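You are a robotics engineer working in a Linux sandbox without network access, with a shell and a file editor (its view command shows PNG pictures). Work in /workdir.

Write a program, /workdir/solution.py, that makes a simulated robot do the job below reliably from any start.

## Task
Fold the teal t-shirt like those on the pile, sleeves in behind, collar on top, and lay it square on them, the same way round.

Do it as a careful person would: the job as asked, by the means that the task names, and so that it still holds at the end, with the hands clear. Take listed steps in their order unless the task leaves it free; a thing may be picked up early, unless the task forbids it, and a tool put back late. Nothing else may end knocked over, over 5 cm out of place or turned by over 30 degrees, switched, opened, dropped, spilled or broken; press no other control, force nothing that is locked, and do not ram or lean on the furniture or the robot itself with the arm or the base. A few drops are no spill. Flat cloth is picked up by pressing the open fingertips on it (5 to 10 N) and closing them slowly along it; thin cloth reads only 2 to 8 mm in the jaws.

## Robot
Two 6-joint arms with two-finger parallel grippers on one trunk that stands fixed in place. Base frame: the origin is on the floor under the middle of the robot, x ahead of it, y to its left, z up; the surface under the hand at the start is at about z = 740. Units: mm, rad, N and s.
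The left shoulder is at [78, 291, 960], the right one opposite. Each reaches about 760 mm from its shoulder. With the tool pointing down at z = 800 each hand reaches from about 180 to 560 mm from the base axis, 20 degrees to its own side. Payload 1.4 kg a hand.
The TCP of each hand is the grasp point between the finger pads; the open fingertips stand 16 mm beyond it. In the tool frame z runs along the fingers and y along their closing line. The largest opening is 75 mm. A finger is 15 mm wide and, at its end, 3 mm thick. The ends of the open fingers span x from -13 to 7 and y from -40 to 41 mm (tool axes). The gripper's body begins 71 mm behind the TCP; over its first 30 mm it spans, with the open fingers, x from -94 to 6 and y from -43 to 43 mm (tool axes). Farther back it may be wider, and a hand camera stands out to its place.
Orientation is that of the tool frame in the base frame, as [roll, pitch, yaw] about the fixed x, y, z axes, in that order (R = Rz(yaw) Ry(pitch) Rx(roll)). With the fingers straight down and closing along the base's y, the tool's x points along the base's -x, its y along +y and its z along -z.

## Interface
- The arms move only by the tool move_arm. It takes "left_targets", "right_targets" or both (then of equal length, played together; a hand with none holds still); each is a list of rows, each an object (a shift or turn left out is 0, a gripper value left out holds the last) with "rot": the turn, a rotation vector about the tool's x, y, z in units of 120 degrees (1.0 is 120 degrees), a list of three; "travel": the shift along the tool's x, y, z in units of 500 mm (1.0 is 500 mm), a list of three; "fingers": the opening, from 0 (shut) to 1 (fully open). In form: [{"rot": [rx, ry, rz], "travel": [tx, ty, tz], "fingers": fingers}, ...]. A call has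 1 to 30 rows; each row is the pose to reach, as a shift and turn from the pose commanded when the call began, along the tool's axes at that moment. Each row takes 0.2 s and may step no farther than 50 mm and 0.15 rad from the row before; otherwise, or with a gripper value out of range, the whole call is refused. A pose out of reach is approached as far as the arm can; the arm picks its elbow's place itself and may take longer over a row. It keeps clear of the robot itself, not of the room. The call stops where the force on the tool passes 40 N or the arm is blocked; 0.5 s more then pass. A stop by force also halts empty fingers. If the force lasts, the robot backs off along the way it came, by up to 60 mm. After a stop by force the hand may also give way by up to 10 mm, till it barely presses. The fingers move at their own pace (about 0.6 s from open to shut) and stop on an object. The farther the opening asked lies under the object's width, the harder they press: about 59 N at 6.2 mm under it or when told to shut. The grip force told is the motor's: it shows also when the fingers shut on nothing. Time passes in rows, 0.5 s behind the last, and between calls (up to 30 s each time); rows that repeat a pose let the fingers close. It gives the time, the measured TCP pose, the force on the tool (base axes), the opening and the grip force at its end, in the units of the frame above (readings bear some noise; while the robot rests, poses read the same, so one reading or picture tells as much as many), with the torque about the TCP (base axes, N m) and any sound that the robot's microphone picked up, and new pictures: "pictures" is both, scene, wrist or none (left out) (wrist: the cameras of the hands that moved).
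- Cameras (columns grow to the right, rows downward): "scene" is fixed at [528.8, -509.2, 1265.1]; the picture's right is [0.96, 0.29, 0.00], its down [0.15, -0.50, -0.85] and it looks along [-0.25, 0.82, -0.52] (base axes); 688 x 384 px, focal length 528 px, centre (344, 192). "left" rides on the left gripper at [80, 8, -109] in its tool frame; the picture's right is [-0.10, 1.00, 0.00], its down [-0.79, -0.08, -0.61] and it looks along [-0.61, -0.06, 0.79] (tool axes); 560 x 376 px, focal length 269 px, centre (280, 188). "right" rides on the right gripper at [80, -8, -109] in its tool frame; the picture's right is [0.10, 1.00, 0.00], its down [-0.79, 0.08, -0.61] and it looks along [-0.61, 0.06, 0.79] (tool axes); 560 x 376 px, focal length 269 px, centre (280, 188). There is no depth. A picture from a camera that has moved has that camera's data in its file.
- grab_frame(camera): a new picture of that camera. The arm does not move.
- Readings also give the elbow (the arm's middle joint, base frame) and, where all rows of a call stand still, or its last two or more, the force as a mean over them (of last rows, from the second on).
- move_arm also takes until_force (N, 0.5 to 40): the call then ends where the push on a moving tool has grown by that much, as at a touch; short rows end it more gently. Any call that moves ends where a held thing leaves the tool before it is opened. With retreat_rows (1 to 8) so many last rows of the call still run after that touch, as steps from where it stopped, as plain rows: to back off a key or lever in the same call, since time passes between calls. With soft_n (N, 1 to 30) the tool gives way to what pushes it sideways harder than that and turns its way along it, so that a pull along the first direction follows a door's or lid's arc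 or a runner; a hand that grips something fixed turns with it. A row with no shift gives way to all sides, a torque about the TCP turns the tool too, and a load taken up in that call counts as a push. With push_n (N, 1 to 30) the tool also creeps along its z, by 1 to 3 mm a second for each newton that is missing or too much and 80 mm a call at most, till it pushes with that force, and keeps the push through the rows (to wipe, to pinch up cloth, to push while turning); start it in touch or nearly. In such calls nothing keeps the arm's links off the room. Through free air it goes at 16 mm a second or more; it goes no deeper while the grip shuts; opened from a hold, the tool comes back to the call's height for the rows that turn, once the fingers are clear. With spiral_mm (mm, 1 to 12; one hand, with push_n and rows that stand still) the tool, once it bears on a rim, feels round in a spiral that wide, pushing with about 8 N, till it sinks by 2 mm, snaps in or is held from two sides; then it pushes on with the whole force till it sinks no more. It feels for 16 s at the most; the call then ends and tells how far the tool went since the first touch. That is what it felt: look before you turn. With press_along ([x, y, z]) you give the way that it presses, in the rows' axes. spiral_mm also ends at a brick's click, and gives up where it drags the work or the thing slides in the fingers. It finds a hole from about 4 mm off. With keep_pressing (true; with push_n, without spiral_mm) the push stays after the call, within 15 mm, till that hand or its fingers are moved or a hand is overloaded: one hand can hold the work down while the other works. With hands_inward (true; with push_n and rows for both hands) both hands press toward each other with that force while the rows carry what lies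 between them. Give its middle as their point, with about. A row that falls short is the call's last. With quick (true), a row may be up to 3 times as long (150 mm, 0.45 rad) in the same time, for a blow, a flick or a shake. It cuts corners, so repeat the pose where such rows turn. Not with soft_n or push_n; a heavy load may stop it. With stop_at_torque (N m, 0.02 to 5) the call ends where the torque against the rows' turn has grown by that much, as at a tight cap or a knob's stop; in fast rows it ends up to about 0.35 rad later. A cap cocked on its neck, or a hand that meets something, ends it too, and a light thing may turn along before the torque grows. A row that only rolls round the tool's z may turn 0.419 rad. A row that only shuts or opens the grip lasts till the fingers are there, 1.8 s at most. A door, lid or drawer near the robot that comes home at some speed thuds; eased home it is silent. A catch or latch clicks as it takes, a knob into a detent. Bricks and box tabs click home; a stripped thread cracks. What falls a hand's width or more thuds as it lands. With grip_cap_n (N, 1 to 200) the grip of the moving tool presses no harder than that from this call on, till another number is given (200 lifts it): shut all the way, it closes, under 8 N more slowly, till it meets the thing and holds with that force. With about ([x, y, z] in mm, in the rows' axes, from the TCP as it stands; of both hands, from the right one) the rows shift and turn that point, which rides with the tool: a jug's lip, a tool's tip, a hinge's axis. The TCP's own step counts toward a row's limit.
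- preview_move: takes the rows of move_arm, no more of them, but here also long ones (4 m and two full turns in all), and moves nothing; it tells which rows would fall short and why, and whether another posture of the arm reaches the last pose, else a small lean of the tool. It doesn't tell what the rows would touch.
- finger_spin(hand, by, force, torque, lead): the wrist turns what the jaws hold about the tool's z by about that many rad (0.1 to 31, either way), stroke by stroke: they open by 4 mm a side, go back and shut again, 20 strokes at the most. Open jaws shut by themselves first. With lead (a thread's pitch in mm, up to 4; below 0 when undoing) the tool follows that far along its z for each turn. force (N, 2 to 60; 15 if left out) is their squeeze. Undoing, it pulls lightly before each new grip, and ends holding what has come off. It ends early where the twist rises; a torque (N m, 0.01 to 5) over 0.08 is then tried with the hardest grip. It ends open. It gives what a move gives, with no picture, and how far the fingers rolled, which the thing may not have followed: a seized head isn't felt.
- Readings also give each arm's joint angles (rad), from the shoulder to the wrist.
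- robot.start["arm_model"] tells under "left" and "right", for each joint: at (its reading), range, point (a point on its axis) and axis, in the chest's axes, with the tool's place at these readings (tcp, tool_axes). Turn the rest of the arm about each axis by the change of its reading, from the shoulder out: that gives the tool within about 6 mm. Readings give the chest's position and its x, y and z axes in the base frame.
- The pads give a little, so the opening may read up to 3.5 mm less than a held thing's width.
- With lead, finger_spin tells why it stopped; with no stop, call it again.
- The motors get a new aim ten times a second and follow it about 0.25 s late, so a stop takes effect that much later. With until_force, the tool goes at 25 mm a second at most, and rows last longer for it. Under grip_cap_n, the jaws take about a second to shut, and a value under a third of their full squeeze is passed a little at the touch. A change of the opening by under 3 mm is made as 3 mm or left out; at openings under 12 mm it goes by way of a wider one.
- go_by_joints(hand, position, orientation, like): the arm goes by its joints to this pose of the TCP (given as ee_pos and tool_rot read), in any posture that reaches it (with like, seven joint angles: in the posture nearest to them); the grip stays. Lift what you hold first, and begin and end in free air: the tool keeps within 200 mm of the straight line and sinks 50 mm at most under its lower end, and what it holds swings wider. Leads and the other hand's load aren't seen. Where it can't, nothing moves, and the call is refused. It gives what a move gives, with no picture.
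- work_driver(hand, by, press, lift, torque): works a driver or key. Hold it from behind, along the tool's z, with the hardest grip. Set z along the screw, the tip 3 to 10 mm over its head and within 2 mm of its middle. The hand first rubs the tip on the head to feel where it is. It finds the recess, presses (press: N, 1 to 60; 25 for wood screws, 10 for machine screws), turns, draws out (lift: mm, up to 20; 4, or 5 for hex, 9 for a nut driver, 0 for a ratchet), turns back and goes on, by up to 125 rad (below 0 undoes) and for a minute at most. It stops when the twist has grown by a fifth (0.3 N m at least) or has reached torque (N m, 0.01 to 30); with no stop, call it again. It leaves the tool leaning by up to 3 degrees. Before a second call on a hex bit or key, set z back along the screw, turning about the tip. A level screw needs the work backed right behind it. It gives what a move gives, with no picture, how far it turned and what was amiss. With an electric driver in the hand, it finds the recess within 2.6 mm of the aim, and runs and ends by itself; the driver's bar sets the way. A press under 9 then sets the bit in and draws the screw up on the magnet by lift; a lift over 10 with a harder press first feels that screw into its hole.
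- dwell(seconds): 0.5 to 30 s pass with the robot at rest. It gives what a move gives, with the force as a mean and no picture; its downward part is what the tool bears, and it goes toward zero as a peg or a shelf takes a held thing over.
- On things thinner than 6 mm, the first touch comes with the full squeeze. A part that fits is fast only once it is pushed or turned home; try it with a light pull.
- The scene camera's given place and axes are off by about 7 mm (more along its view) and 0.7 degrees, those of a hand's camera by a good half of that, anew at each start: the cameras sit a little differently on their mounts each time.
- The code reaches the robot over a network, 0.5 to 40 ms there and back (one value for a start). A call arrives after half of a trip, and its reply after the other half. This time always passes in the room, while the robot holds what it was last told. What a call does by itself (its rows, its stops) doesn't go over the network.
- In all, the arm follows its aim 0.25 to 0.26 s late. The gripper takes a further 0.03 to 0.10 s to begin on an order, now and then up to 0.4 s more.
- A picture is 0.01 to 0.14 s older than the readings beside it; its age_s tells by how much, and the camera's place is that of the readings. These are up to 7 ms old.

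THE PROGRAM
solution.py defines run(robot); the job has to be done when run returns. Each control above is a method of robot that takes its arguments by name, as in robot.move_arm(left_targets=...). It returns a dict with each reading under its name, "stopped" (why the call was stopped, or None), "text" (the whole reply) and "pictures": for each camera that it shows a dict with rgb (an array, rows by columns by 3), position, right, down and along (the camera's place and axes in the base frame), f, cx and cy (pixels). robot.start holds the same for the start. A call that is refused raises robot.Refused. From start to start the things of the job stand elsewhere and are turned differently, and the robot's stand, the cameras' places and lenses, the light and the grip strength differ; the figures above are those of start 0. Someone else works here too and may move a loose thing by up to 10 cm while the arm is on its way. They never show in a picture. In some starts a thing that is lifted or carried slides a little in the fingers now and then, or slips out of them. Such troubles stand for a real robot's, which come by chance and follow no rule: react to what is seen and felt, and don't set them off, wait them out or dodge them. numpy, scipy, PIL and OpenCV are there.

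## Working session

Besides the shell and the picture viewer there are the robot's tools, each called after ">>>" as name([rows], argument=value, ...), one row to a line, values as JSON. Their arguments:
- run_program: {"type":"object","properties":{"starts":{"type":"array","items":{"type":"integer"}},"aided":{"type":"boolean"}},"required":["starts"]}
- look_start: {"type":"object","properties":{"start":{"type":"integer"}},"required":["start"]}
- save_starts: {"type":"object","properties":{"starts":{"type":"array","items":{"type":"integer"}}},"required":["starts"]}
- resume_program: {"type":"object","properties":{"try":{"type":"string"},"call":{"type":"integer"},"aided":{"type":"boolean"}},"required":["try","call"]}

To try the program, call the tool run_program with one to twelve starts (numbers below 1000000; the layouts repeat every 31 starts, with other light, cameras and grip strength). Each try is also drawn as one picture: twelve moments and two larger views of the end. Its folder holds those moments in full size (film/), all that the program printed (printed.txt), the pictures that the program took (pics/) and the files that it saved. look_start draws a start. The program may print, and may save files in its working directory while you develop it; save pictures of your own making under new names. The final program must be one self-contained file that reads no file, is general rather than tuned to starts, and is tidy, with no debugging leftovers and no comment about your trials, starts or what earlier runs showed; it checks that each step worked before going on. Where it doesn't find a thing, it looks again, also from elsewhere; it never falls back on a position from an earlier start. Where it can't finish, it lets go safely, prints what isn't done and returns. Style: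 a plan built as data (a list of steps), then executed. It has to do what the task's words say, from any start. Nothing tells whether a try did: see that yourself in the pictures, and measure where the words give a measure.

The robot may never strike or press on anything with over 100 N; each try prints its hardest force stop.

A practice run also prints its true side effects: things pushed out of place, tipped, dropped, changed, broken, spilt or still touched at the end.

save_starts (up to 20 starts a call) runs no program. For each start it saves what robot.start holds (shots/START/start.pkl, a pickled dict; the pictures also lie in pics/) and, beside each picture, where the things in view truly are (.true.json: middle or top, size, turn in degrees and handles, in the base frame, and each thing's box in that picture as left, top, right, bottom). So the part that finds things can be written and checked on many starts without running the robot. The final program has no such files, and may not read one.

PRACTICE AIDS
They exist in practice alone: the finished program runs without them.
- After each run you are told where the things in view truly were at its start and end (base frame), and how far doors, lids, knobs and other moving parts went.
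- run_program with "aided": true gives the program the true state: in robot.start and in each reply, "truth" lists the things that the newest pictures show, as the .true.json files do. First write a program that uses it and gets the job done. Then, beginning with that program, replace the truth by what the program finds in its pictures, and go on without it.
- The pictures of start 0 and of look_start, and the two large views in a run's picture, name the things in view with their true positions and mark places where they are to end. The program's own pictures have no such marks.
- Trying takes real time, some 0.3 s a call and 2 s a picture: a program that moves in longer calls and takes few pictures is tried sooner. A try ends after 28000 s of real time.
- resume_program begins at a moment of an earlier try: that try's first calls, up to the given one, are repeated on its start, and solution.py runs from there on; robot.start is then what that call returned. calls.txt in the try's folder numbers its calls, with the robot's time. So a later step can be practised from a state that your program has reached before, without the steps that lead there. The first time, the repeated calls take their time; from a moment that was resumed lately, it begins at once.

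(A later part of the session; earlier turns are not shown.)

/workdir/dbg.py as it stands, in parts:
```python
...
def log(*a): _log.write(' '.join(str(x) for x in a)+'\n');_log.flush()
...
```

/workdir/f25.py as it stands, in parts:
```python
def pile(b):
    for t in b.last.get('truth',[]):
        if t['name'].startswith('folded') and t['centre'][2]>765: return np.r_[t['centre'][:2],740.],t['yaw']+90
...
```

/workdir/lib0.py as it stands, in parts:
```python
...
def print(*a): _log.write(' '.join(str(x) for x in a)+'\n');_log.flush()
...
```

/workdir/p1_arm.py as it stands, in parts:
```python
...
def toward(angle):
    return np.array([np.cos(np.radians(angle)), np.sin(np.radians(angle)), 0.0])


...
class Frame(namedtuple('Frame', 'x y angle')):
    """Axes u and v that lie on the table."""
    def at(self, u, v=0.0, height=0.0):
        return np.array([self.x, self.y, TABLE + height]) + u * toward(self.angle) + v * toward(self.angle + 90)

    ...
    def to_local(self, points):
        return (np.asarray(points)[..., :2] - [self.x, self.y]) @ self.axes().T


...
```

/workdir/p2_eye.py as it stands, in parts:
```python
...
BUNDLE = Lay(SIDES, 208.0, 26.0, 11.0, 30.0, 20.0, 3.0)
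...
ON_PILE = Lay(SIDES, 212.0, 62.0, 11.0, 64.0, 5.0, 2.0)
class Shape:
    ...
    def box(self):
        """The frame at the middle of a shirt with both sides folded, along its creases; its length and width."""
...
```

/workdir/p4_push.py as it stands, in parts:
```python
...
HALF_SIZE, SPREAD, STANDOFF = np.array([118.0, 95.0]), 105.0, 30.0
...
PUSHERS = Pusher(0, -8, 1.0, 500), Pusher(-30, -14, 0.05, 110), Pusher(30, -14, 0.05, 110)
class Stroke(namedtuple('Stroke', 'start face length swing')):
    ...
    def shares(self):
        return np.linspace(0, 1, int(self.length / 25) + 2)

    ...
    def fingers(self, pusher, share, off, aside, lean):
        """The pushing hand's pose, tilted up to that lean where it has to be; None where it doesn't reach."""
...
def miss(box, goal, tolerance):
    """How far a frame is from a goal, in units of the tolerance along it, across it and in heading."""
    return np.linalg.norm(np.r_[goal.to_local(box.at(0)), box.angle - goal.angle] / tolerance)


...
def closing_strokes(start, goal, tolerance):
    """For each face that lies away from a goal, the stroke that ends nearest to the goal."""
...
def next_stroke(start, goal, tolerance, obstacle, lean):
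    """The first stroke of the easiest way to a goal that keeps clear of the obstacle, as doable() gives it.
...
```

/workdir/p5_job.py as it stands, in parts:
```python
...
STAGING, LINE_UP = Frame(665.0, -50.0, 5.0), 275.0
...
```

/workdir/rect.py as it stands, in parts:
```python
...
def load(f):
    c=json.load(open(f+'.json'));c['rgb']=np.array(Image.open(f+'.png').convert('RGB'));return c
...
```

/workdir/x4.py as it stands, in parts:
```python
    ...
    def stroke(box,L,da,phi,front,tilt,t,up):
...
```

View /workdir/pics/m.png

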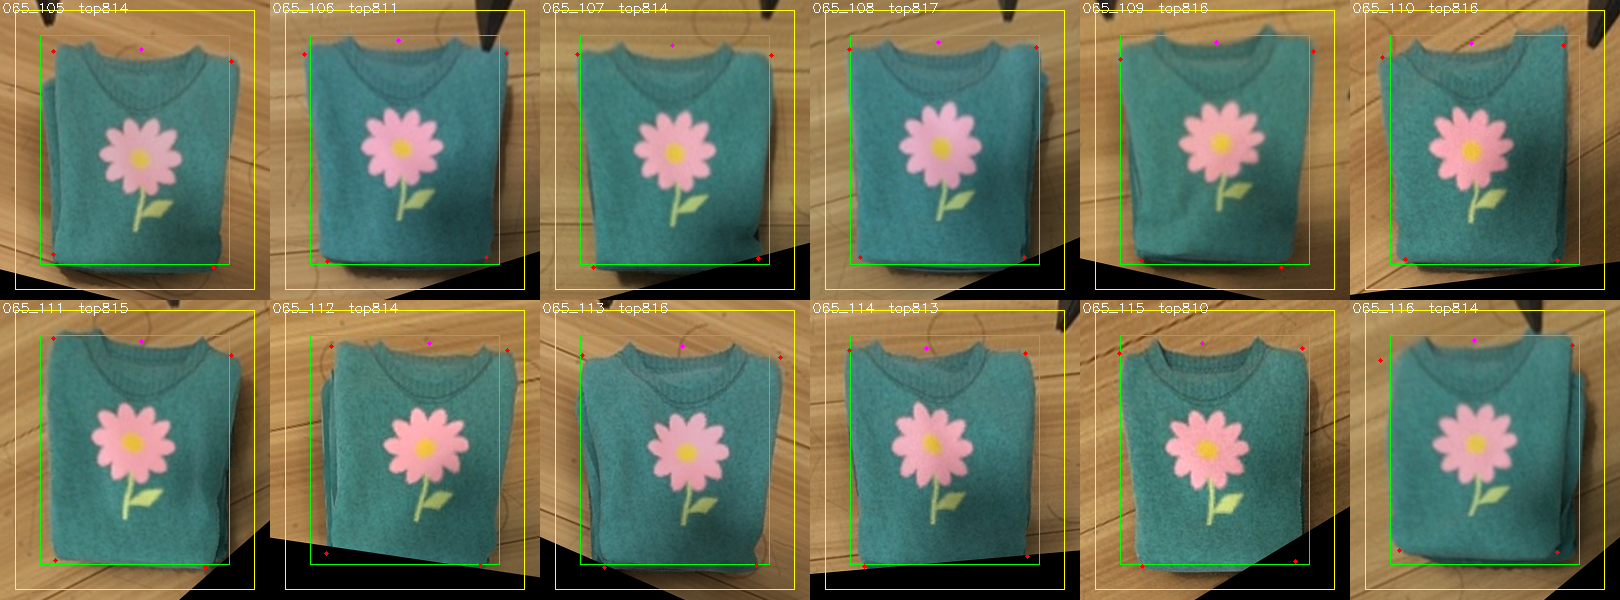

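```bash
cd /workdir && sed -n '/STEP K/,$p' runs/065_start116/log.txt | cut -c1-200 | head -48; sed -n '/STEP J/,/END J/p' runs/065_start116/log.txt | cut -c1-220
```

```text
STEP K put the pile back in its place
  PUSH [394.6 -75.3  10.1] way -90 L 291 swing -27 -> [ 376.5 -362.5  -17.3] open 1.0 [396.5  17.5 740.  100.1  -8.    0. ] | truth 390,-74,10 401,-67,9
   c106 t236   | l 377,379,979,-20,15,0 lag -3,-1,-0,0,-0,0 F-2,-1,-2 g74.9
   c107 t239   | r 380,38,826,100,-3,-0 lag -10,-6,-23,-0,1,0 F-1,-1,-2 g74.5
   c108 t241   | r 382,43,740,100,-3,-1 lag -10,-3,-8,-0,1,-0 F-1,-3,7 g74.5
   c109 t242   | r 383,42,738,100,-4,-0 lag -9,-4,12,-0,1,-0 F-5,-5,12 g74.9
   c110 t249   | r 466,-206,741,73,10,-6 lag 45,77,2,-0,19,-6 F3,14,14 g74.9
   c111 t250   | r 468,-195,744,73,9,-8 lag -6,-18,-8,-1,-1,-2 F-3,-4,9 g74.5
   c112 t252   | r 453,-202,880,73,8,-7 lag -15,-7,-34,0,-0,1 F1,1,-2 g74.5
   c113 t256 [K0]  | r 288,-226,1013,-32,10,1 lag -10,-5,-27,1,-0,0 F2,1,1 g74.5
   c114 t259 [K1]  | r 321,-388,1005,57,10,-3 lag -14,-6,-27,-0,-0,-0 F-2,2,-3 g74.5
   c115 t261 [K2]  | r 272,-317,1017,13,10,0 lag -10,-6,-27,0,0,0 F2,-0,1 g74.5
  locate 6 [ 105.1 -190.6  -17.5  218.7   86.5   82.2  209.3   78.6  109.1] m0.88 box [ 418.4 -294.1  -21.8  232.7  178.2]
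  PUSH [ 412.4 -297.9  -24.2] way -90 L 70 swing 1 -> [ 383.9 -362.4  -23.5] open 1.0 [ 447.9 -214.1  740.    65.8   -8.     0. ] | truth 408,-292,-22 416,-291,-19
   c116 t263   | l 378,379,980,-20,15,0 lag -2,-1,0,0,-0,0 F-2,-1,-0 g74.9
   c117 t265   | r 449,-192,828,65,-7,-1 lag -10,-4,-21,-0,1,-0 F-1,-2,1 g74.5
   c118 t268   | r 454,-189,739,66,-7,-1 lag -6,-2,-9,-0,2,-1 F-3,-1,8 g74.5
   c119 t269   | r 454,-189,737,66,-7,-1 lag -6,-2,11,-0,1,-1 F-2,0,16 g74.5
   c120 t272   | r 454,-207,739,66,9,-3 lag 36,73,1,-1,18,-2 F3,16,15 g74.9
   c121 t274   | r 456,-196,742,66,8,-4 lag -10,-17,-9,-0,-1,-1 F-4,-4,10 g74.5
   c122 t275   | r 440,-203,875,66,7,-3 lag -15,-7,-36,-0,-0,1 F-0,-0,-2 g74.5
   c123 t278 [K3]  | r 311,-228,1014,-33,10,1 lag -9,-3,-27,1,-0,0 F1,1,1 g74.5
   c124 t282 [K4]  | r 339,-392,1006,57,10,-3 lag -14,-6,-27,0,-0,-0 F-3,2,-1 g74.5
   c125 t284 [K5]  | r 294,-319,1018,12,9,0 lag -9,-6,-28,-0,0,0 F2,-1,2 g74.5
  locate 6 [ 107.3 -180.7  -20.5  220.3   86.    81.8  208.2   78.9  110.2] m0.89 box [ 414.7 -301.1  -24.9  232.4  178.5]
  PUSH [ 408.5 -304.6  -27.3] way -90 L 63 swing 4 -> [ 381.7 -361.3  -23.1] open 1.0 [ 438.9 -217.8  740.    62.7   -8.     0. ] | truth 404,-298,-25 412,-296,-22
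   c126 t286   | l 378,379,980,-20,15,0 lag -2,-1,0,0,-0,0 F-1,1,-1 g74.9
   c127 t288   | r 444,-197,828,62,-7,-1 lag -9,-5,-22,-0,1,-0 F-2,0,1 g74.5
   c128 t291   | r 446,-195,738,63,-7,-1 lag -6,-4,-9,-0,1,-1 F-2,-0,8 g74.5
   c129 t292   | r 447,-195,736,63,-7,-0 lag -6,-3,11,-0,1,-0 F-3,-1,17 g74.5
   c130 t295   | r 444,-204,739,66,9,-3 lag 39,71,2,-2,18,-2 F2,14,14 g74.9
   c131 t297   | r 447,-193,741,65,8,-4 lag -9,-17,-9,-0,-1,-1 F-4,-5,10 g74.5
   c132 t298   | r 432,-198,876,65,7,-3 lag -15,-5,-35,-0,-0,1 F1,0,-2 g74.5
   c133 t302 [K6]  | r 307,-233,1014,-34,10,1 lag -10,-3,-27,1,0,1 F2,1,2 g74.5
   c134 t305 [K7]  | r 335,-397,1007,55,10,-3 lag -13,-6,-26,-0,-0,-0 F-3,2,-1 g74.5
   c135 t307 [K8]  | r 288,-324,1019,11,10,0 lag -10,-7,-27,0,0,0 F2,-1,2 g74.5
  locate 6 [ 105.7 -182.7  -20.2  221.4   87.    81.8  207.9   78.2  110.4] m0.89 box [ 414.1 -301.2  -24.8  232.1  178.7]
  PUSH [ 407.8 -304.7  -27.2] way -90 L 62 swing 4 -> [ 381.3 -361.1  -23.1] open 1.0 [ 438.1 -217.9  740.    62.8   -8.     0. ] | truth 404,-299,-25 412,-296,-22
   c136 t309   | l 378,379,980,-20,15,0 lag -2,-1,0,0,-0,0 F-1,-1,0 g74.9
   c137 t311   | r 444,-197,827,62,-7,-0 lag -8,-5,-22,-0,1,-0 F1,-0,1 g74.5
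   c138 t314   | r 446,-195,738,63,-7,-1 lag -6,-3,-9,-0,2,-1 F-2,-1,8 g74.5
   c139 t315   | r 446,-195,736,63,-7,-1 lag -6,-3,11,-0,1,-0 F-3,-1,16 g74.5
   c140 t318   | r 443,-203,739,66,9,-3 lag 38,71,2,-2,18,-2 F3,15,14 g74.9
   c141 t320   | r 446,-192,742,66,8,-4 lag -8,-17,-9,-0,-1,-1 F-4,-4,10 g74.5
   c142 t321   | r 432,-199,879,66,7,-3 lag -13,-6,-32,0,-0,1 F-1,1,-3 g74.5
   c143 t324 [K9]  | r 308,-234,1014,-34,10,1 lag -9,-5,-27,0,-0,0 F1,0,1 g74.5
   c144 t328 [K10]  | r 334,-398,1005,55,10,-3 lag -13,-6,-28,-0,-0,-0 F-2,2,-1 g74.5
   c145 t330 [K11]  | r 286,-324,1018,11,9,0 lag -11,-7,-27,-0,0,0 F2,-0,2 g74.5
STEP J lay the shirt on the pile
   c81 t189   | l 548,12,842,-82,35,0 lag -2,2,4,-0,0,-1 F-5,4,0 g47.1 | r 566,-109,845,96,34,-1 lag 1,-2,6,-0,-0,-0 F5,0,1 g46.4
   c82 t190 [J0]  | l 554,9,788,-82,34,-0 lag -2,1,5,-0,-0,-0 F-3,1,1 g47.1 | r 568,-107,792,96,34,-1 lag 3,-0,9,-0,0,-1 F0,0,1 g46.4
  undisturbed True
   c83 t192   | l 556,12,763,-82,34,1 lag 1,-1,6,-0,0,0 F3,-1,0 g47.1 | r 566,-118,757,96,34,0 lag 0,-1,4,0,-0,-0 F-5,-0,2 g46.4
   c84 t193   | l 564,9,749,-82,34,2 lag 11,-7,29,-0,2,2 F-6,2,7 g46.7 | r 575,-112,742,95,35,-2 lag 8,4,23,-0,1,-2 F2,-1,7 g46.4
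   c85 t194   | l 571,5,750,-82,36,3 lag 19,-10,31,-0,3,4 F0,-0,6 g6.1 | r 578,-111,742,96,36,-2 lag 10,4,23,0,1,-3 F-7,-0,5 g2.7
  NOTE 86 ["right hand out of reach, approached as far as the arm can: row 1 (row 1: the arm can't take that pose from this posture; short by 0.0 mm and 0.07 rad)"]
   c86 t196   | r 580,-110,745,96,36,-3 lag 0,0,0,0,0,0 F1,1,0 g46.4
   c87 t197   | r 553,-119,748,95,35,1 lag -14,-4,-36,-0,0,0 F8,0,-2 g46.7
   c88 t198   | r 559,-114,743,95,35,-1 lag -8,-6,-14,-0,0,-1 F-3,-2,3 g46.7
   c89 t200   | r 561,-114,741,95,35,2 lag -14,-10,4,-1,1,1 F-8,-4,10 g46.0
   c90 t200   | r 569,-112,741,95,35,1 lag -6,-9,4,-1,1,-1 F-5,-3,9 g0.0
   c91 t202   | r 569,-113,744,94,35,0 lag -6,-10,8,-2,1,-1 F-3,0,-0 g46.4
   c92 t203   | r 557,-117,762,95,35,3 lag -18,-7,-40,0,-1,2 F-3,0,-2 g46.4
   c93 t204   | r 566,-104,759,95,35,0 lag -8,-6,-16,-0,1,-1 F-3,-0,1 g46.4
   c94 t206   | r 573,-100,744,95,36,-1 lag -3,-2,8,-0,2,-2 F-9,-3,9 g46.4
   c95 t207   | r 585,-99,744,96,36,-4 lag 10,-0,9,-0,2,-5 F-5,-1,6 g3.4
   c96 t209   | l 544,10,864,-82,34,14 lag -0,-7,-5,-0,1,-1 F6,-4,-0 g6.1 | r 554,-114,859,98,34,-13 lag -15,1,-32,0,1,1 F9,2,-1 g3.4
   c97 t212   | l 376,-18,882,-82,34,21 lag -1,-7,-2,-0,1,-1 F4,-5,-1 g5.7 | r 387,-143,880,98,34,-20 lag -15,1,-26,0,1,1 F5,3,0 g3.4
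   c98 t215   | l 292,-33,809,-81,36,28 lag 2,-15,11,1,4,-0 F1,-2,1 g5.7 | r 308,-158,800,98,34,-29 lag -11,4,-21,0,3,-1 F0,0,2 g3.4
   c99 t220   | l 291,-24,804,-81,34,28 lag 1,-6,6,1,2,0 F-0,0,2 g22.8 | r 310,-164,797,98,32,-28 lag -9,-2,-24,0,1,-1 F0,-1,2 g22.4
   c100 t221   | l 279,-7,818,-82,32,28 lag 2,-3,-1,-0,1,-0 F3,-2,-2 g22.8 | r 299,-185,815,98,31,-28 lag -12,-5,-27,-0,0,-0 F3,1,-2 g22.4
   c101 t222   | l 276,-2,904,-82,31,28 lag -1,2,-6,-0,-0,-0 F1,1,-2 g22.8 | r 298,-186,900,98,31,-27 lag -13,-6,-32,0,-0,1 F-3,0,-3 g22.4
   c102 t225   | l 377,378,979,-20,15,0 lag -4,-1,-0,0,0,0 F-6,-2,-4 g74.9
   c103 t229 [J1]  | r 257,-82,1015,-0,11,0 lag -12,-7,-26,0,0,-0 F-0,-2,-1 g74.5
   c104 t232 [J2]  | r 371,-199,1008,89,10,-4 lag -13,-6,-26,-0,-0,-1 F-3,-1,-2 g74.5
   c105 t234 [J3]  | r 292,-163,1020,45,9,0 lag -10,-4,-27,-0,0,0 F1,-0,1 g74.5
  locate 6 [  73.9 -133.8   11.7  213.9   77.   102.   214.1   84.1  102.2] m0.87 box [397.5 -68.7  12.5 232.  182.7]
  truth own [[475, -28, 788], [478, -91, 790], [431, 0, 795], [455, -98, 792]] ext [[272, -18], [306, -164], [513, -132], [454, 53]] neck 493,-35,783 top 817.0 | piles 390,-74,10 401,-67,9
  END J call 105 real 1769
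```

```bash
cd /workdir && grep -h "NOTE" runs/05[89]*/log.txt runs/06*/log.txt | sed 's/NOTE [0-9]*//' | cut -c1-330 | sort | uniq -c | sort -rn | head -30; cat > t6.py <<'E'
import os
os.makedirs('/tmp/d',exist_ok=True);os.chdir('/tmp/d')
import glob
exec(''.join(open(f).read() for f in sorted(glob.glob('/workdir/p[0-9]_*.py'))))
np.set_printoptions(linewidth=200,suppress=True,precision=1)
goal=Frame(326,-325,9.3);tol=(28,22,15)
for st in [Frame(415,-325,-3.2),Frame(415,-332,-6),Frame(415,-332,-3),Frame(415,-332,0),Frame(415,-320,-6)]:
    r=next_stroke(st,goal,tol,None,0);print(st,miss(st,goal,tol),r and (r[0][1:],r[0].box(),r[2]))
    for s in closing_strokes(st,goal,tol):
        print('  ',s[1:],miss(s.box(),goal,tol))
        for pusher in PUSHERS:
            for aside in (0,-18,18):
                print('     ',pusher,aside,[None if p is None else int(p[4]) for p in [s.fingers(pusher,0,STANDOFF,aside,0)]+[s.fingers(pusher,sh,0,aside,0) for sh in s.shares()]],[None if p is None else int(p[4]) for p in [s.fingers(pusher,sh,STANDOFF,aside,0) for sh in s.shares()]])
E
python3 t6.py
```

```text
      4    ['stopped in row 3 (right hand): the force on the tool passed its limit at 40 N (the readings are from after the stop); the commanded pose is now the measured one']
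      2    ['stopped in row 11 (right hand): the force on the tool passed its limit at 40 N (the readings are from after the stop); the commanded pose is now the measured one']
      1    ['stopped in row 8 (right hand): the force on the tool passed its limit at 40 N (the readings are from after the stop); the commanded pose is now the measured one']
      1    ['stopped in row 7 (left hand): the force on the tool passed its limit at 42 N (the readings are from after the stop); the commanded pose is now the measured one']
      1    ['stopped in row 4 (right hand): the force on the tool passed its limit at 40 N (the readings are from after the stop); the commanded pose is now the measured one']
      1    ['stopped in row 4 (left hand): the force on the tool passed its limit at 40 N (the readings are from after the stop); the commanded pose is now the measured one']
      1    ['stopped in row 3 (left hand): the force on the tool passed its limit at 40 N (the readings are from after the stop); the commanded pose is now the measured one']
      1    ['stopped in row 17 (right hand): the force on the tool passed its limit at 40 N (the readings are from after the stop); the commanded pose is now the measured one']
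      1    ['stopped in row 16 (right hand): the force on the tool passed its limit at 40 N (the readings are from after the stop); the commanded pose is now the measured one']
      1    ['stopped in row 13 (right hand): the force on the tool passed its limit at 40 N (the readings are from after the stop); the commanded pose is now the measured one']
      1    ['stopped in row 10 (right hand): the force on the tool passed its limit at 40 N (the readings are from after the stop); the commanded pose is now the measured one']
      1    ['stopped in row 1 (right hand): the force on the tool passed its limit at 40 N (the readings are from after the stop); the commanded pose is now the measured one']
      1    ["right hand out of reach, approached as far as the arm can: row 4 (row 4: the arm would meet the robot's body; short by 6.0 mm and 0.0 rad)"]
      1    ["right hand out of reach, approached as far as the arm can: row 3 (row 3: the arm would meet the robot's body; short by 10.0 mm and 0.0 rad)"]
      1    ["right hand out of reach, approached as far as the arm can: row 2 (row 2: the arm would meet the robot's body; short by 4.0 mm and 0.0 rad)"]
      1    ["right hand out of reach, approached as far as the arm can: row 2 (row 2: the arm would meet the robot's body; short by 26.0 mm and 0.0 rad)"]
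      1    ["right hand out of reach, approached as far as the arm can: row 2 (row 2: the arm would meet the robot's body; short by 15.0 mm and 0.0 rad)"]
      1    ["right hand out of reach, approached as far as the arm can: row 1 (row 1: the arm can't take that pose from this posture; short by 0.0 mm and 0.07 rad)"]
      1    ["left hand out of reach, approached as far as the arm can: row 3 (row 3: the arm would meet the robot's body; short by 15.0 mm and 0.0 rad)"]
      1    ["left hand out of reach, approached as far as the arm can: row 3 (row 3: the arm would meet the robot's body; short by 12.0 mm and 0.0 rad)"]
      1    ["left hand out of reach, approached as far as the arm can: row 1 (row 1: the arm would meet the robot's body; short by 5.0 mm and 0.0 rad)", "right hand out of reach, approached as far as the arm can: row 1 (row 1: the arm would meet the robot's body; short by 12.0 mm and 0.017 rad)"]
      1    ["left hand out of reach, approached as far as the arm can: row 1 (row 1: the arm would meet the robot's body; short by 16.0 mm and 0.017 rad)", "right hand out of reach, approached as far as the arm can: row 1 (row 1: the arm would meet the robot's body; short by 21.0 mm and 0.017 rad)"]
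      1    ["left hand out of reach, approached as far as the arm can: row 1 (row 1: the arm would meet the robot's body; short by 14.0 mm and 0.017 rad)", "right hand out of reach, approached as far as the arm can: row 1 (row 1: the arm would meet the robot's body; short by 15.0 mm and 0.017 rad)"]
      1    ["left hand out of reach, approached as far as the arm can: row 1 (row 1: the arm can't take that pose from this posture; short by 0.0 mm and 0.07 rad)"]
Frame(x=415, y=-325, angle=-3.2) 3.310786608031786 ((Face(way=180, depth=122.0, bend=0.12), np.float64(89.06781697092194), np.float64(10.68012)), Frame(x=np.float64(326.1231079349611), y=np.float64(-328.3211936920262), angle=np.float64(7.48012)), 1.0)
   (Face(way=180, depth=122.0, bend=0.12), np.float64(89.06781697092194), np.float64(10.68012)) 0.1934031308432189
      Pusher(slant=0, tilt=-8, opening=1.0, longest=500) 0 [8, 0, -4, -8, -8, -8] [8, 4, 0, -8, -8]
      Pusher(slant=0, tilt=-8, opening=1.0, longest=500) -18 [8, None, -4, -8, -8, -8] [8, 4, 0, -8, -8]
      Pusher(slant=0, tilt=-8, opening=1.0, longest=500) 18 [8, 0, -4, -8, -8, -8] [8, 4, 0, -8, -8]
      Pusher(slant=-30, tilt=-14, opening=0.05, longest=110) 0 [10, None, -6, -10, -14, -14] [10, 2, -2, -10, -14]
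      Pusher(slant=-30, tilt=-14, opening=0.05, longest=110) -18 [10, None, -6, -10, -14, -14] [10, 2, -2, -10, -14]
      Pusher(slant=-30, tilt=-14, opening=0.05, longest=110) 18 [10, None, -6, -10, -14, -14] [10, 2, -2, -10, -14]
      Pusher(slant=30, tilt=-14, opening=0.05, longest=110) 0 [10, None, -6, -10, -14, -14] [10, 2, -2, -10, -14]
      Pusher(slant=30, tilt=-14, opening=0.05, longest=110) -18 [10, None, -6, -10, -14, -14] [10, 2, -2, -10, -14]
      Pusher(slant=30, tilt=-14, opening=0.05, longest=110) 18 [10, None, -6, -14, -14, -14] [10, 2, -6, -10, -14]
Frame(x=415, y=-332, angle=-6) 3.4006755203161614 ((Face(way=180, depth=122.0, bend=0.12), np.float64(89.20388359578858), np.float64(10.71310277791951)), Frame(x=np.float64(325.9316210252874), y=np.float64(-330.9996936128541), angle=np.float64(4.713102777919509)), 1.0)
   (Face(way=180, depth=122.0, bend=0.12), np.float64(89.20388359578858), np.float64(10.71310277791951)) 0.40870698370976605
      Pusher(slant=0, tilt=-8, opening=1.0, longest=500) 0 [8, None, -4, -8, -8, -8] [8, 4, 0, -8, -8]
      Pusher(slant=0, tilt=-8, opening=1.0, longest=500) -18 [8, None, -4, -8, -8, -8] [8, 4, 0, -8, -8]
      Pusher(slant=0, tilt=-8, opening=1.0, longest=500) 18 [8, 0, -4, -8, -8, -8] [8, 4, 0, -8, -8]
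      Pusher(slant=-30, tilt=-14, opening=0.05, longest=110) 0 [10, None, -6, -10, -14, -14] [10, 2, -2, -10, -14]
      Pusher(slant=-30, tilt=-14, opening=0.05, longest=110) -18 [10, None, -6, -10, -14, -14] [10, 2, -2, -10, -14]
      Pusher(slant=-30, tilt=-14, opening=0.05, longest=110) 18 [10, None, -6, -10, -14, -14] [10, 2, -2, -10, -14]
      Pusher(slant=30, tilt=-14, opening=0.05, longest=110) 0 [10, None, -6, -10, -14, -14] [10, 2, -2, -10, -14]
      Pusher(slant=30, tilt=-14, opening=0.05, longest=110) -18 [10, None, -6, -10, -14, -14] [10, 2, -2, -10, -14]
      Pusher(slant=30, tilt=-14, opening=0.05, longest=110) 18 [10, None, -6, -10, -14, -14] [10, 2, -2, -10, -14]
Frame(x=415, y=-332, angle=-3) 3.3461311980371593 ((Face(way=180, depth=122.0, bend=0.12), np.float64(88.8131211674971), np.float64(10.031077434864187)), Frame(x=np.float64(326.3551384805553), y=np.float64(-335.1196169652009), angle=np.float64(7.031077434864187)), 1.0)
   (Face(way=180, depth=122.0, bend=0.12), np.float64(88.8131211674971), np.float64(10.031077434864187)) 0.48313491863108715
      Pusher(slant=0, tilt=-8, opening=1.0, longest=500) 0 [8, 0, -4, -8, -8, -8] [8, 4, 0, -8, -8]
      Pusher(slant=0, tilt=-8, opening=1.0, longest=500) -18 [8, 0, -4, -8, -8, -8] [8, 4, -4, -8, -8]
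      Pusher(slant=0, tilt=-8, opening=1.0, longest=500) 18 [8, 0, -4, -8, -8, -8] [8, 4, 0, -8, -8]
      Pusher(slant=-30, tilt=-14, opening=0.05, longest=110) 0 [10, None, -6, -10, -14, -14] [10, 2, -2, -10, -14]
      Pusher(slant=-30, tilt=-14, opening=0.05, longest=110) -18 [10, None, -6, -10, -14, -14] [10, 2, -2, -10, -14]
      Pusher(slant=-30, tilt=-14, opening=0.05, longest=110) 18 [10, None, -6, -10, -14, -14] [10, 2, -2, -10, -14]
      Pusher(slant=30, tilt=-14, opening=0.05, longest=110) 0 [10, None, -6, -14, -14, -14] [10, 2, -6, -10, -14]
      Pusher(slant=30, tilt=-14, opening=0.05, longest=110) -18 [10, None, -6, -10, -14, -14] [10, 2, -2, -10, -14]
      Pusher(slant=30, tilt=-14, opening=0.05, longest=110) 18 [10, None, -6, -14, -14, -14] [10, 2, -6, -10, -14]
Frame(x=415, y=-332, angle=0) 3.3028160703371894 ((Face(way=180, depth=122.0, bend=0.12), np.float64(88.50065593333026), np.float64(6.5860249474549075)), Frame(x=np.float64(326.694108564775), y=np.float64(-337.0808805605231), angle=np.float64(6.5860249474549075)), 1.0)
   (Face(way=180, depth=122.0, bend=0.12), np.float64(88.50065593333026), np.float64(6.5860249474549075)) 0.5779330975148107
      Pusher(slant=0, tilt=-8, opening=1.0, longest=500) 0 [8, 0, -4, -8, -8, -8] [8, 4, 0, -8, -8]
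      Pusher(slant=0, tilt=-8, opening=1.0, longest=500) -18 [8, 0, -4, -8, -8, -8] [8, 4, -4, -8, -8]
      Pusher(slant=0, tilt=-8, opening=1.0, longest=500) 18 [8, 0, -4, -8, -8, -8] [8, 4, 0, -8, -8]
      Pusher(slant=-30, tilt=-14, opening=0.05, longest=110) 0 [10, None, -6, -10, -14, -14] [10, 2, -2, -10, -14]
      Pusher(slant=-30, tilt=-14, opening=0.05, longest=110) -18 [6, None, -6, -10, -14, -14] [6, 2, -2, -10, -14]
      Pusher(slant=-30, tilt=-14, opening=0.05, longest=110) 18 [10, None, -6, -10, -14, -14] [10, 2, -2, -6, -14]
      Pusher(slant=30, tilt=-14, opening=0.05, longest=110) 0 [6, None, -6, -14, -14, -14] [6, 2, -6, -10, -14]
      Pusher(slant=30, tilt=-14, opening=0.05, longest=110) -18 [6, None, -6, -14, -14, -14] [6, 2, -6, -10, -14]
      Pusher(slant=30, tilt=-14, opening=0.05, longest=110) 18 [10, None, -6, -14, -14, -14] [10, 2, -6, -10, -14]
Frame(x=415, y=-320, angle=-6) 3.353533083483358 ((Face(way=180, depth=122.0, bend=0.12), np.float64(89.06768821819416), np.float64(10.696960655071944)), Frame(x=np.float64(326.0673607602116), y=np.float64(-318.988688836279), angle=np.float64(4.696960655071944)), 1.0)
   (Face(way=180, depth=122.0, bend=0.12), np.float64(89.06768821819416), np.float64(10.696960655071944)) 0.4098625325068212
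      Pusher(slant=0, tilt=-8, opening=1.0, longest=500) 0 [8, 0, -4, -8, -8, -8] [8, 4, 0, -8, -8]
      Pusher(slant=0, tilt=-8, opening=1.0, longest=500) -18 [8, None, -4, -8, -8, -8] [8, 4, 0, -8, -8]
      Pusher(slant=0, tilt=-8, opening=1.0, longest=500) 18 [8, 0, -4, -8, -8, -8] [8, 4, 0, -8, -8]
      Pusher(slant=-30, tilt=-14, opening=0.05, longest=110) 0 [10, None, -6, -10, -14, -14] [10, 2, -2, -10, -14]
      Pusher(slant=-30, tilt=-14, opening=0.05, longest=110) -18 [10, None, -6, -10, -14, -14] [10, 2, -2, -10, -14]
      Pusher(slant=-30, tilt=-14, opening=0.05, longest=110) 18 [6, None, -6, -10, -14, -14] [6, 2, -2, -10, -14]
      Pusher(slant=30, tilt=-14, opening=0.05, longest=110) 0 [10, None, -6, -10, -14, -14] [10, 2, -2, -10, -14]
      Pusher(slant=30, tilt=-14, opening=0.05, longest=110) -18 [10, None, -6, -10, -14, -14] [10, 2, -2, -10, -14]
      Pusher(slant=30, tilt=-14, opening=0.05, longest=110) 18 [10, None, -6, -10, -14, -14] [10, 2, -2, -10, -14]
```

```bash
cd /workdir && cat > z15.py <<'E'
import re,glob,numpy as np,sys
np.set_printoptions(linewidth=200,suppress=True,precision=1)
R=[]
def nums(s): return [float(x) for x in re.findall(r'-?\d+\.?\d*',s)]
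for f in sorted(glob.glob('runs/06[1-9]*/log.txt')):
    L=open(f).read().split('\n');step=None;pend=None
    def fin(t):
        global pend
        if pend and t:
            st,p,tr0,way,l,sw,op=pend;d=np.array(t)-tr0;e=np.array(p[1])-p[0];err=d-e
            a=np.radians(p[1][2]+way);R.append((f[5:17],st,way,l,sw,op,err[0]*np.cos(a)+err[1]*np.sin(a),-err[0]*np.sin(a)+err[1]*np.cos(a),err[2]))
        pend=None
    for l in L:
        if l.startswith('STEP'): step=l[5]
        if 'PUSH' in l:
            m=re.match(r'\s*PUSH \[(.*?)\] way (\S+) L (\S+) swing (\S+) -> \[(.*?)\] open (\S+) .*truth (\S+)',l)
            if not m: continue
            t=nums(m[7]);fin(t);pend=(step,(nums(m[1]),nums(m[5])),np.array(t),int(m[2]),float(m[3]),float(m[4]),float(m[6]))
        if '| piles' in l and pend: fin(nums(l.split('| piles')[1])[:3])
for st in 'IK':
  for way in (90,-90,180):
    for op in (1.0,0.05):
        x=np.array([r[6:] for r in R if r[1]==st and r[2]==way and r[5]==op and '065_start116' not in r[0]])
        if len(x): print(st,way,op,len(x),'mean',x.mean(0),'sd',x.std(0),'min',x.min(0),'max',x.max(0))
for r in R:
    if max(abs(r[6]),abs(r[7]))>18 or abs(r[8])>7: print(r[:6],np.array(r[6:]))
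E
python3 z15.py; python3 - <<'E'
import json,glob
for n in range(31):
    T={}
    for f in glob.glob(f'/workdir/shots/{n}/pics/*.true.json'):
        for t in json.load(open(f))['things']:
            if t['name'].startswith('folded') and t['centre'][2]>765: T=t
    print(n,T and (T['centre'][:2],T['yaw']+90),end='; ')
E
```

```text
I 90 1.0 65 mean [-3.6  0.9  1.9] sd [3.3 3.3 1.3] min [ -9.8 -11.7  -0.8] max [6.  8.7 6. ]
I 90 0.05 2 mean [-5.1  1.7  5.5] sd [2.3 1.7 0.4] min [-7.4 -0.1  5.2] max [-2.7  3.4  5.9]
I -90 1.0 2 mean [5.3 5.1 0.6] sd [1.1 2.  0. ] min [4.2 3.1 0.6] max [6.4 7.  0.6]
I 180 1.0 8 mean [-10.    2.4  -0. ] sd [6.4 2.6 1.9] min [-21.8  -1.3  -3.6] max [-3.3  7.   2. ]
K 90 1.0 3 mean [-6.  -1.4  1. ] sd [0.6 0.9 0.2] min [-6.8 -2.4  0.7] max [-5.3 -0.1  1.3]
K -90 1.0 55 mean [ 0.4  2.1 -1.7] sd [3.9 3.9 1.1] min [-15.3  -6.3  -4.6] max [11.4 11.1  3. ]
K -90 0.05 4 mean [0.5 8.8 4.2] sd [2.4 7.2 6.9] min [-1.4 -3.6 -7.5] max [ 4.7 14.1 10.1]
('061_start64/', 'I', 180, 120.0, 0.0, 1.0) [-21.8   3.7   1. ]
('061_start90/', 'K', -90, 97.0, 11.0, 0.05) [-1.4 11.4  8.2]
('061_start90/', 'K', -90, 23.0, -6.0, 0.05) [ 4.7 -3.6 -7.5]
('063_start102', 'K', -90, 82.0, 15.0, 0.05) [-0.5 14.1 10.1]
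('065_start111', 'I', 180, 120.0, 0.0, 1.0) [-18.3   7.    2. ]
('065_start116', 'K', -90, 291.0, -27.0, 1.0) [-76.8  13.9  -4.6]
('065_start116', 'K', -90, 70.0, 1.0, 1.0) [-63.4  -0.9  -3.7]
('065_start116', 'K', -90, 63.0, 4.0, 1.0) [-61.7   2.8  -4.2]
('065_start116', 'K', -90, 62.0, 4.0, 1.0) [-61.9   1.3  -4.1]
('065_start116', 'K', -90, 62.0, 4.0, 1.0) [-60.3   0.8  -3.3]
('065_start116', 'K', -90, 60.0, 4.0, 1.0) [-58.9   2.4  -3.8]
('065_start116', 'K', -90, 60.0, 4.0, 1.0) [-57.8   0.4  -3.7]
('065_start116', 'K', -90, 58.0, 3.0, 1.0) [-57.6   1.7  -3.4]
0 ([380.0, -452.0], 0.0); 1 ([409.0, -442.0], -11.0); 2 ([432.0, -429.0], -27.0); 3 ([461.0, -310.0], 21.0); 4 ([429.0, -439.0], 22.0); 5 ([452.0, -422.0], -18.0); 6 ([420.0, -410.0], 0.0); 7 {}; 8 ([394.0, -436.0], 28.0); 9 ([498.0, -509.0], 34.0); 10 ([394.0, -312.0], -10.0); 11 ([281.0, -466.0], -17.0); 12 ([447.0, -378.0], 20.0); 13 ([325.0, -325.0], 10.0); 14 ([373.0, -301.0], 7.0); 15 ([451.0, -367.0], -16.0); 16 ([392.0, -545.0], -6.0); 17 {}; 18 ([457.0, -308.0], -30.0); 19 {}; 20 ([429.0, -432.0], 30.0); 21 ([373.0, -413.0], -11.0); 22 {}; 23 ([379.0, -361.0], -23.0); 24 ([439.0, -493.0], 4.0); 25 ([419.0, -483.0], 22.0); 26 ([497.0, -367.0], -19.0); 27 ([419.0, -449.0], -4.0); 28 {}; 29 ([482.0, -442.0], -10.0); 30 ([379.0, -407.0], -12.0); 
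```

```bash
cd /workdir && nproc && cat > mc.py <<'E'
# Monte Carlo of the pile planner: mc.py K|I reps [rand]
import os,sys,glob,time,multiprocessing as mp
os.environ['OMP_NUM_THREADS']='1'
exec(''.join(open(f).read() for f in sorted(glob.glob('/workdir/p[0-9]_*.py'))))
np.set_printoptions(linewidth=200,suppress=True,precision=0)
PP={7:(388,-578,27),17:(329,-536,-26),19:(480,-586,-12),0:(380,-452,0),1:(409,-442,-11),2:(432,-429,-27),3:(461,-310,21),4:(429,-439,22),5:(452,-422,-18),6:(420,-410,0),8:(394,-436,28),9:(498,-509,34),10:(394,-312,-10),11:(281,-466,-17),12:(447,-378,20),13:(325,-325,10),14:(373,-301,7),15:(451,-367,-16),16:(392,-545,-6),18:(457,-308,-30),20:(429,-432,30),21:(373,-413,-11),23:(379,-361,-23),24:(439,-493,4),25:(419,-483,22),26:(497,-367,-19),27:(419,-449,-4),29:(482,-442,-10),30:(379,-407,-12),22:(498,-373,-26),28:(454,-630,22)}
class Sh:
    def __init__(s,b,lay=None): s.b=Frame(*b);s.lay=lay
    def box(s): return (s.b,)
    def carried(s,a,b): return s
def one(arg):
    mode,n,seed=arg;g=np.random.default_rng(seed*100+n);log=[]
    home=np.array(PP[n] if n<31 else (g.uniform(280,500),g.uniform(-630,-300),g.uniform(-32,34)),float)
    bias=np.array([4,0,0])+g.normal(size=3)*[3,3,.7]
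    shirt=Frame(*(np.array([662,-45,6.])+g.normal(size=3)*[8,12,4]))
    true=[home.copy() if mode=='I' else np.r_[shirt.at(-LINE_UP)[:2],shirt.angle+2]+g.normal(size=3)*[6,6,2]]
    class J:
        def see(s):
            b=true[0]+bias+g.normal(size=3)*([3,3,1.5] if mode=='K' else [1.5,1.5,.5]);return Frame(*b)
        def look_again(s,x): s.shirt=Sh(s.see(),ON_PILE);s.pile=P(s.shirt.b)
    class P(Sh):
        def carried(s,a,b): return s
    j=J();j.pile=P(j.see());j.shirt=Sh(shirt,BUNDLE) if mode=='I' else Sh(j.pile.b,ON_PILE);j.home=Frame(*(home+bias))
    def push_(job,stroke,poses,opening):
        e=np.array(stroke.box())-np.array(stroke.start);a=stroke.box().angle+stroke.face.way
        al,ac,an=g.normal(size=3)*[4,4,1.3 if opening==1 else 6]+({90:[-4,1,2],-90:[0,2,-1.7],180:[-10,2,0]}[stroke.face.way] if opening==1 else [0,6,3])
        true[0]=true[0]+e+np.r_[(al*toward(a)+ac*toward(a+90))[:2],an];log.append('%d:%.0f/%.0f%s t%.0f'%(stroke.face.way,stroke.length,stroke.swing,'' if opening==1 else '*',max(p[4] for p in poses[1:-1])))
        return stroke.box()
    globals()['push']=push_;globals()['find_pile']=lambda job:setattr(job,'pile',P(job.see()))
    t=time.time();ok=True
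    try: (fetch_pile if mode=='I' else put_pile_back)(j)
    except Trouble: ok=False
    goal=Frame(*home) if mode=='K' else Frame(*shirt.at(-LINE_UP)[:2],shirt.angle)
    return n,home,ok,np.r_[goal.to_local(true[0]),true[0][2]-goal.angle],log,time.time()-t
if __name__=='__main__':
    mode,reps=sys.argv[1],int(sys.argv[2]);ns=range(31,62) if 'rand' in sys.argv else [int(x) for x in sys.argv[3:]] or range(31)
    with mp.Pool() as p: R=p.map(one,[(mode,n,s) for n in ns for s in range(reps)],1)
    for n,h,ok,e,log,t in R:
        if not ok or np.hypot(*e[:2])>(36 if mode=='K' else 28) or abs(e[2])>(20 if mode=='K' else 9) or len(log)>3: print(n,h,ok,e,log,'%.0fs'%t)
    print('fail',sum(not r[2] for r in R),'of',len(R),'strokes',np.bincount([len(r[4]) for r in R]),'dist pct',np.percentile([np.hypot(*r[3][:2]) for r in R],[50,90,99,100]),'time',np.mean([r[5] for r in R]),max(r[5] for r in R),'slant',sum('*' in x for r in R for x in r[4]))
E
time timeout 560 python3 mc.py K 6
```

```text
2
7 [ 388. -578.   27.] True [  6.   5. -11.] ['-90:240/-14 t-4', '-90:193/26 t-8', '-90:84/15* t-14', '-90:24/7* t-14'] 3s
7 [ 388. -578.   27.] True [ 5. -0.  6.] ['-90:210/-32 t-8', '-90:196/38 t-8', '-90:60/14* t-14', '-90:30/2* t-14'] 3s
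7 [ 388. -578.   27.] True [17.  4.  6.] ['-90:240/-29 t-8', '-90:138/29 t-8', '-90:93/15* t-14', '-90:17/-6* t-14'] 3s
7 [ 388. -578.   27.] True [21. -5.  4.] ['-90:240/-43 t-8', '-90:142/34 t-8', '-90:73/20* t-14', '-90:20/0* t-14'] 3s
8 [ 394. -436.   28.] True [16.  9.  1.] ['-90:120/-22 t-4', '-90:60/4 t-8', '-90:149/30 t-8', '-90:60/9* t-14', '90:60/7 t0'] 4s
8 [ 394. -436.   28.] True [  6. -11.   3.] ['-90:120/-25 t-4', '-90:216/38 t-8', '-90:60/9* t-14', '90:30/3 t0'] 3s
9 [ 498. -509.   34.] True [12. -8. -8.] ['-90:150/0 t-8', '-90:120/4 t-8', '-90:124/12 t-8', '-90:82/17* t-14'] 3s
13 [ 325. -325.   10.] False [107. 205.   7.] [] 7s
22 [ 498. -373.  -26.] True [ 12. -13.   6.] ['-90:150/45 t-8', '-90:168/-50 t-4', '-90:90/-14 t-8', '90:51/-4 t-8'] 3s
22 [ 498. -373.  -26.] True [11. -3.  3.] ['-90:120/32 t-8', '-90:168/-45 t-8', '-90:90/-16 t-8', '90:55/-6 t-8'] 3s
25 [ 419. -483.   22.] True [17.  6.  4.] ['-90:60/4 t0', '-90:210/0 t-8', '-90:157/19 t-8', '-90:29/4* t-14'] 4s
26 [ 497. -367.  -19.] True [-12.   8.   2.] ['-90:120/29 t-8', '-90:140/-42 t-8', '90:60/-9 t-8', '-90:76/-11 t-4'] 3s
28 [ 454. -630.   22.] True [13. -6.  7.] ['-90:210/-13 t-8', '-90:223/12 t-8', '-90:90/9* t-14', '-90:24/7* t-14'] 3s
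28 [ 454. -630.   22.] True [15.  3.  3.] ['-90:240/-7 t-8', '-90:212/11 t-8', '-90:105/8* t-14', '-90:23/-2* t-14'] 3s
28 [ 454. -630.   22.] True [35. -3.  1.] ['-90:180/0 t-4', '-90:261/9 t-8', '-90:93/7* t-14', '-90:21/6* t-14'] 3s
fail 1 of 186 strokes [ 1 64 78 29 13  1] dist pct [ 10.  18.  30. 231.] time 1.5756338104124992 6.725532054901123 slant 37
real	2m27.596s
user	4m50.418s
sys	0m0.189s
```

```bash
cd /workdir && grep -l "can't take that pose" runs/0[4-6]*/log.txt | head; for f in $(grep -l "can't take that pose" runs/06*/log.txt | grep -v 116); do grep -B3 -A8 "can't take" $f | cut -c1-200; tail -3 $f | cut -c1-200; done; cat > z16.py <<'E'
import re,glob,numpy as np
np.set_printoptions(linewidth=200,suppress=True,precision=2)
def nums(s): return [float(x) for x in re.findall(r'-?\d+\.?\d*',s)]
R=[];N=[]
for f in sorted(glob.glob('runs/06[0-9]*/log.txt')):
    t=open(f).read()
    if 'out of reach' in t: continue
    L=t.split('\n')
    for i,l in enumerate(L):
        if 'PUSH' in l:
            r=[nums(x.split('| r')[1]) for x in L[i+1:i+8] if '| r' in x]
            if len(r)>=4: R.append(r[:4]);N.append(f[5:17])
R=np.array(R);print(R.shape)
r=np.hypot(R[:,0,0]-60,R[:,0,1]+300)
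for k in range(4):
    y=R[:,k,8];A=np.c_[np.ones(len(r)),r-400,R[:,k,4]];c=np.linalg.lstsq(A,y,rcond=None)[0];print(k,'z',R[:,k,2].mean(),'lag',y.mean(),y.std(),c,(y-A@c).std(),np.abs(y-A@c).max())
E
python3 z16.py
```

```text
runs/046_start23/log.txt
runs/047_start0/log.txt
runs/047_start23/log.txt
runs/047_start8/log.txt
runs/048_start0/log.txt
runs/048_start12/log.txt
runs/048_start4/log.txt
runs/055_start19/log.txt
runs/055_start30/log.txt
runs/058_start30/log.txt
(197, 4, 16)
0 z 852.741116751269 lag 3.7766497461928936 2.010344553179861 [ 3.97 -0.    0.04] 1.9949326391958844 7.763021322209949
1 z 749.6294416243654 lag 8.730964467005077 5.381270921889922 [8.43 0.02 0.05] 5.0425734369298025 20.607492530113223
2 z 741.8121827411168 lag 9.99492385786802 7.816095239386268 [11.31 -0.01  0.26] 7.580210512401747 18.217410517848236
3 z 746.4720812182741 lag -1.4517766497461928 4.111881927493499 [-0.74  0.    0.15] 4.000438909150135 16.351112329090636
```

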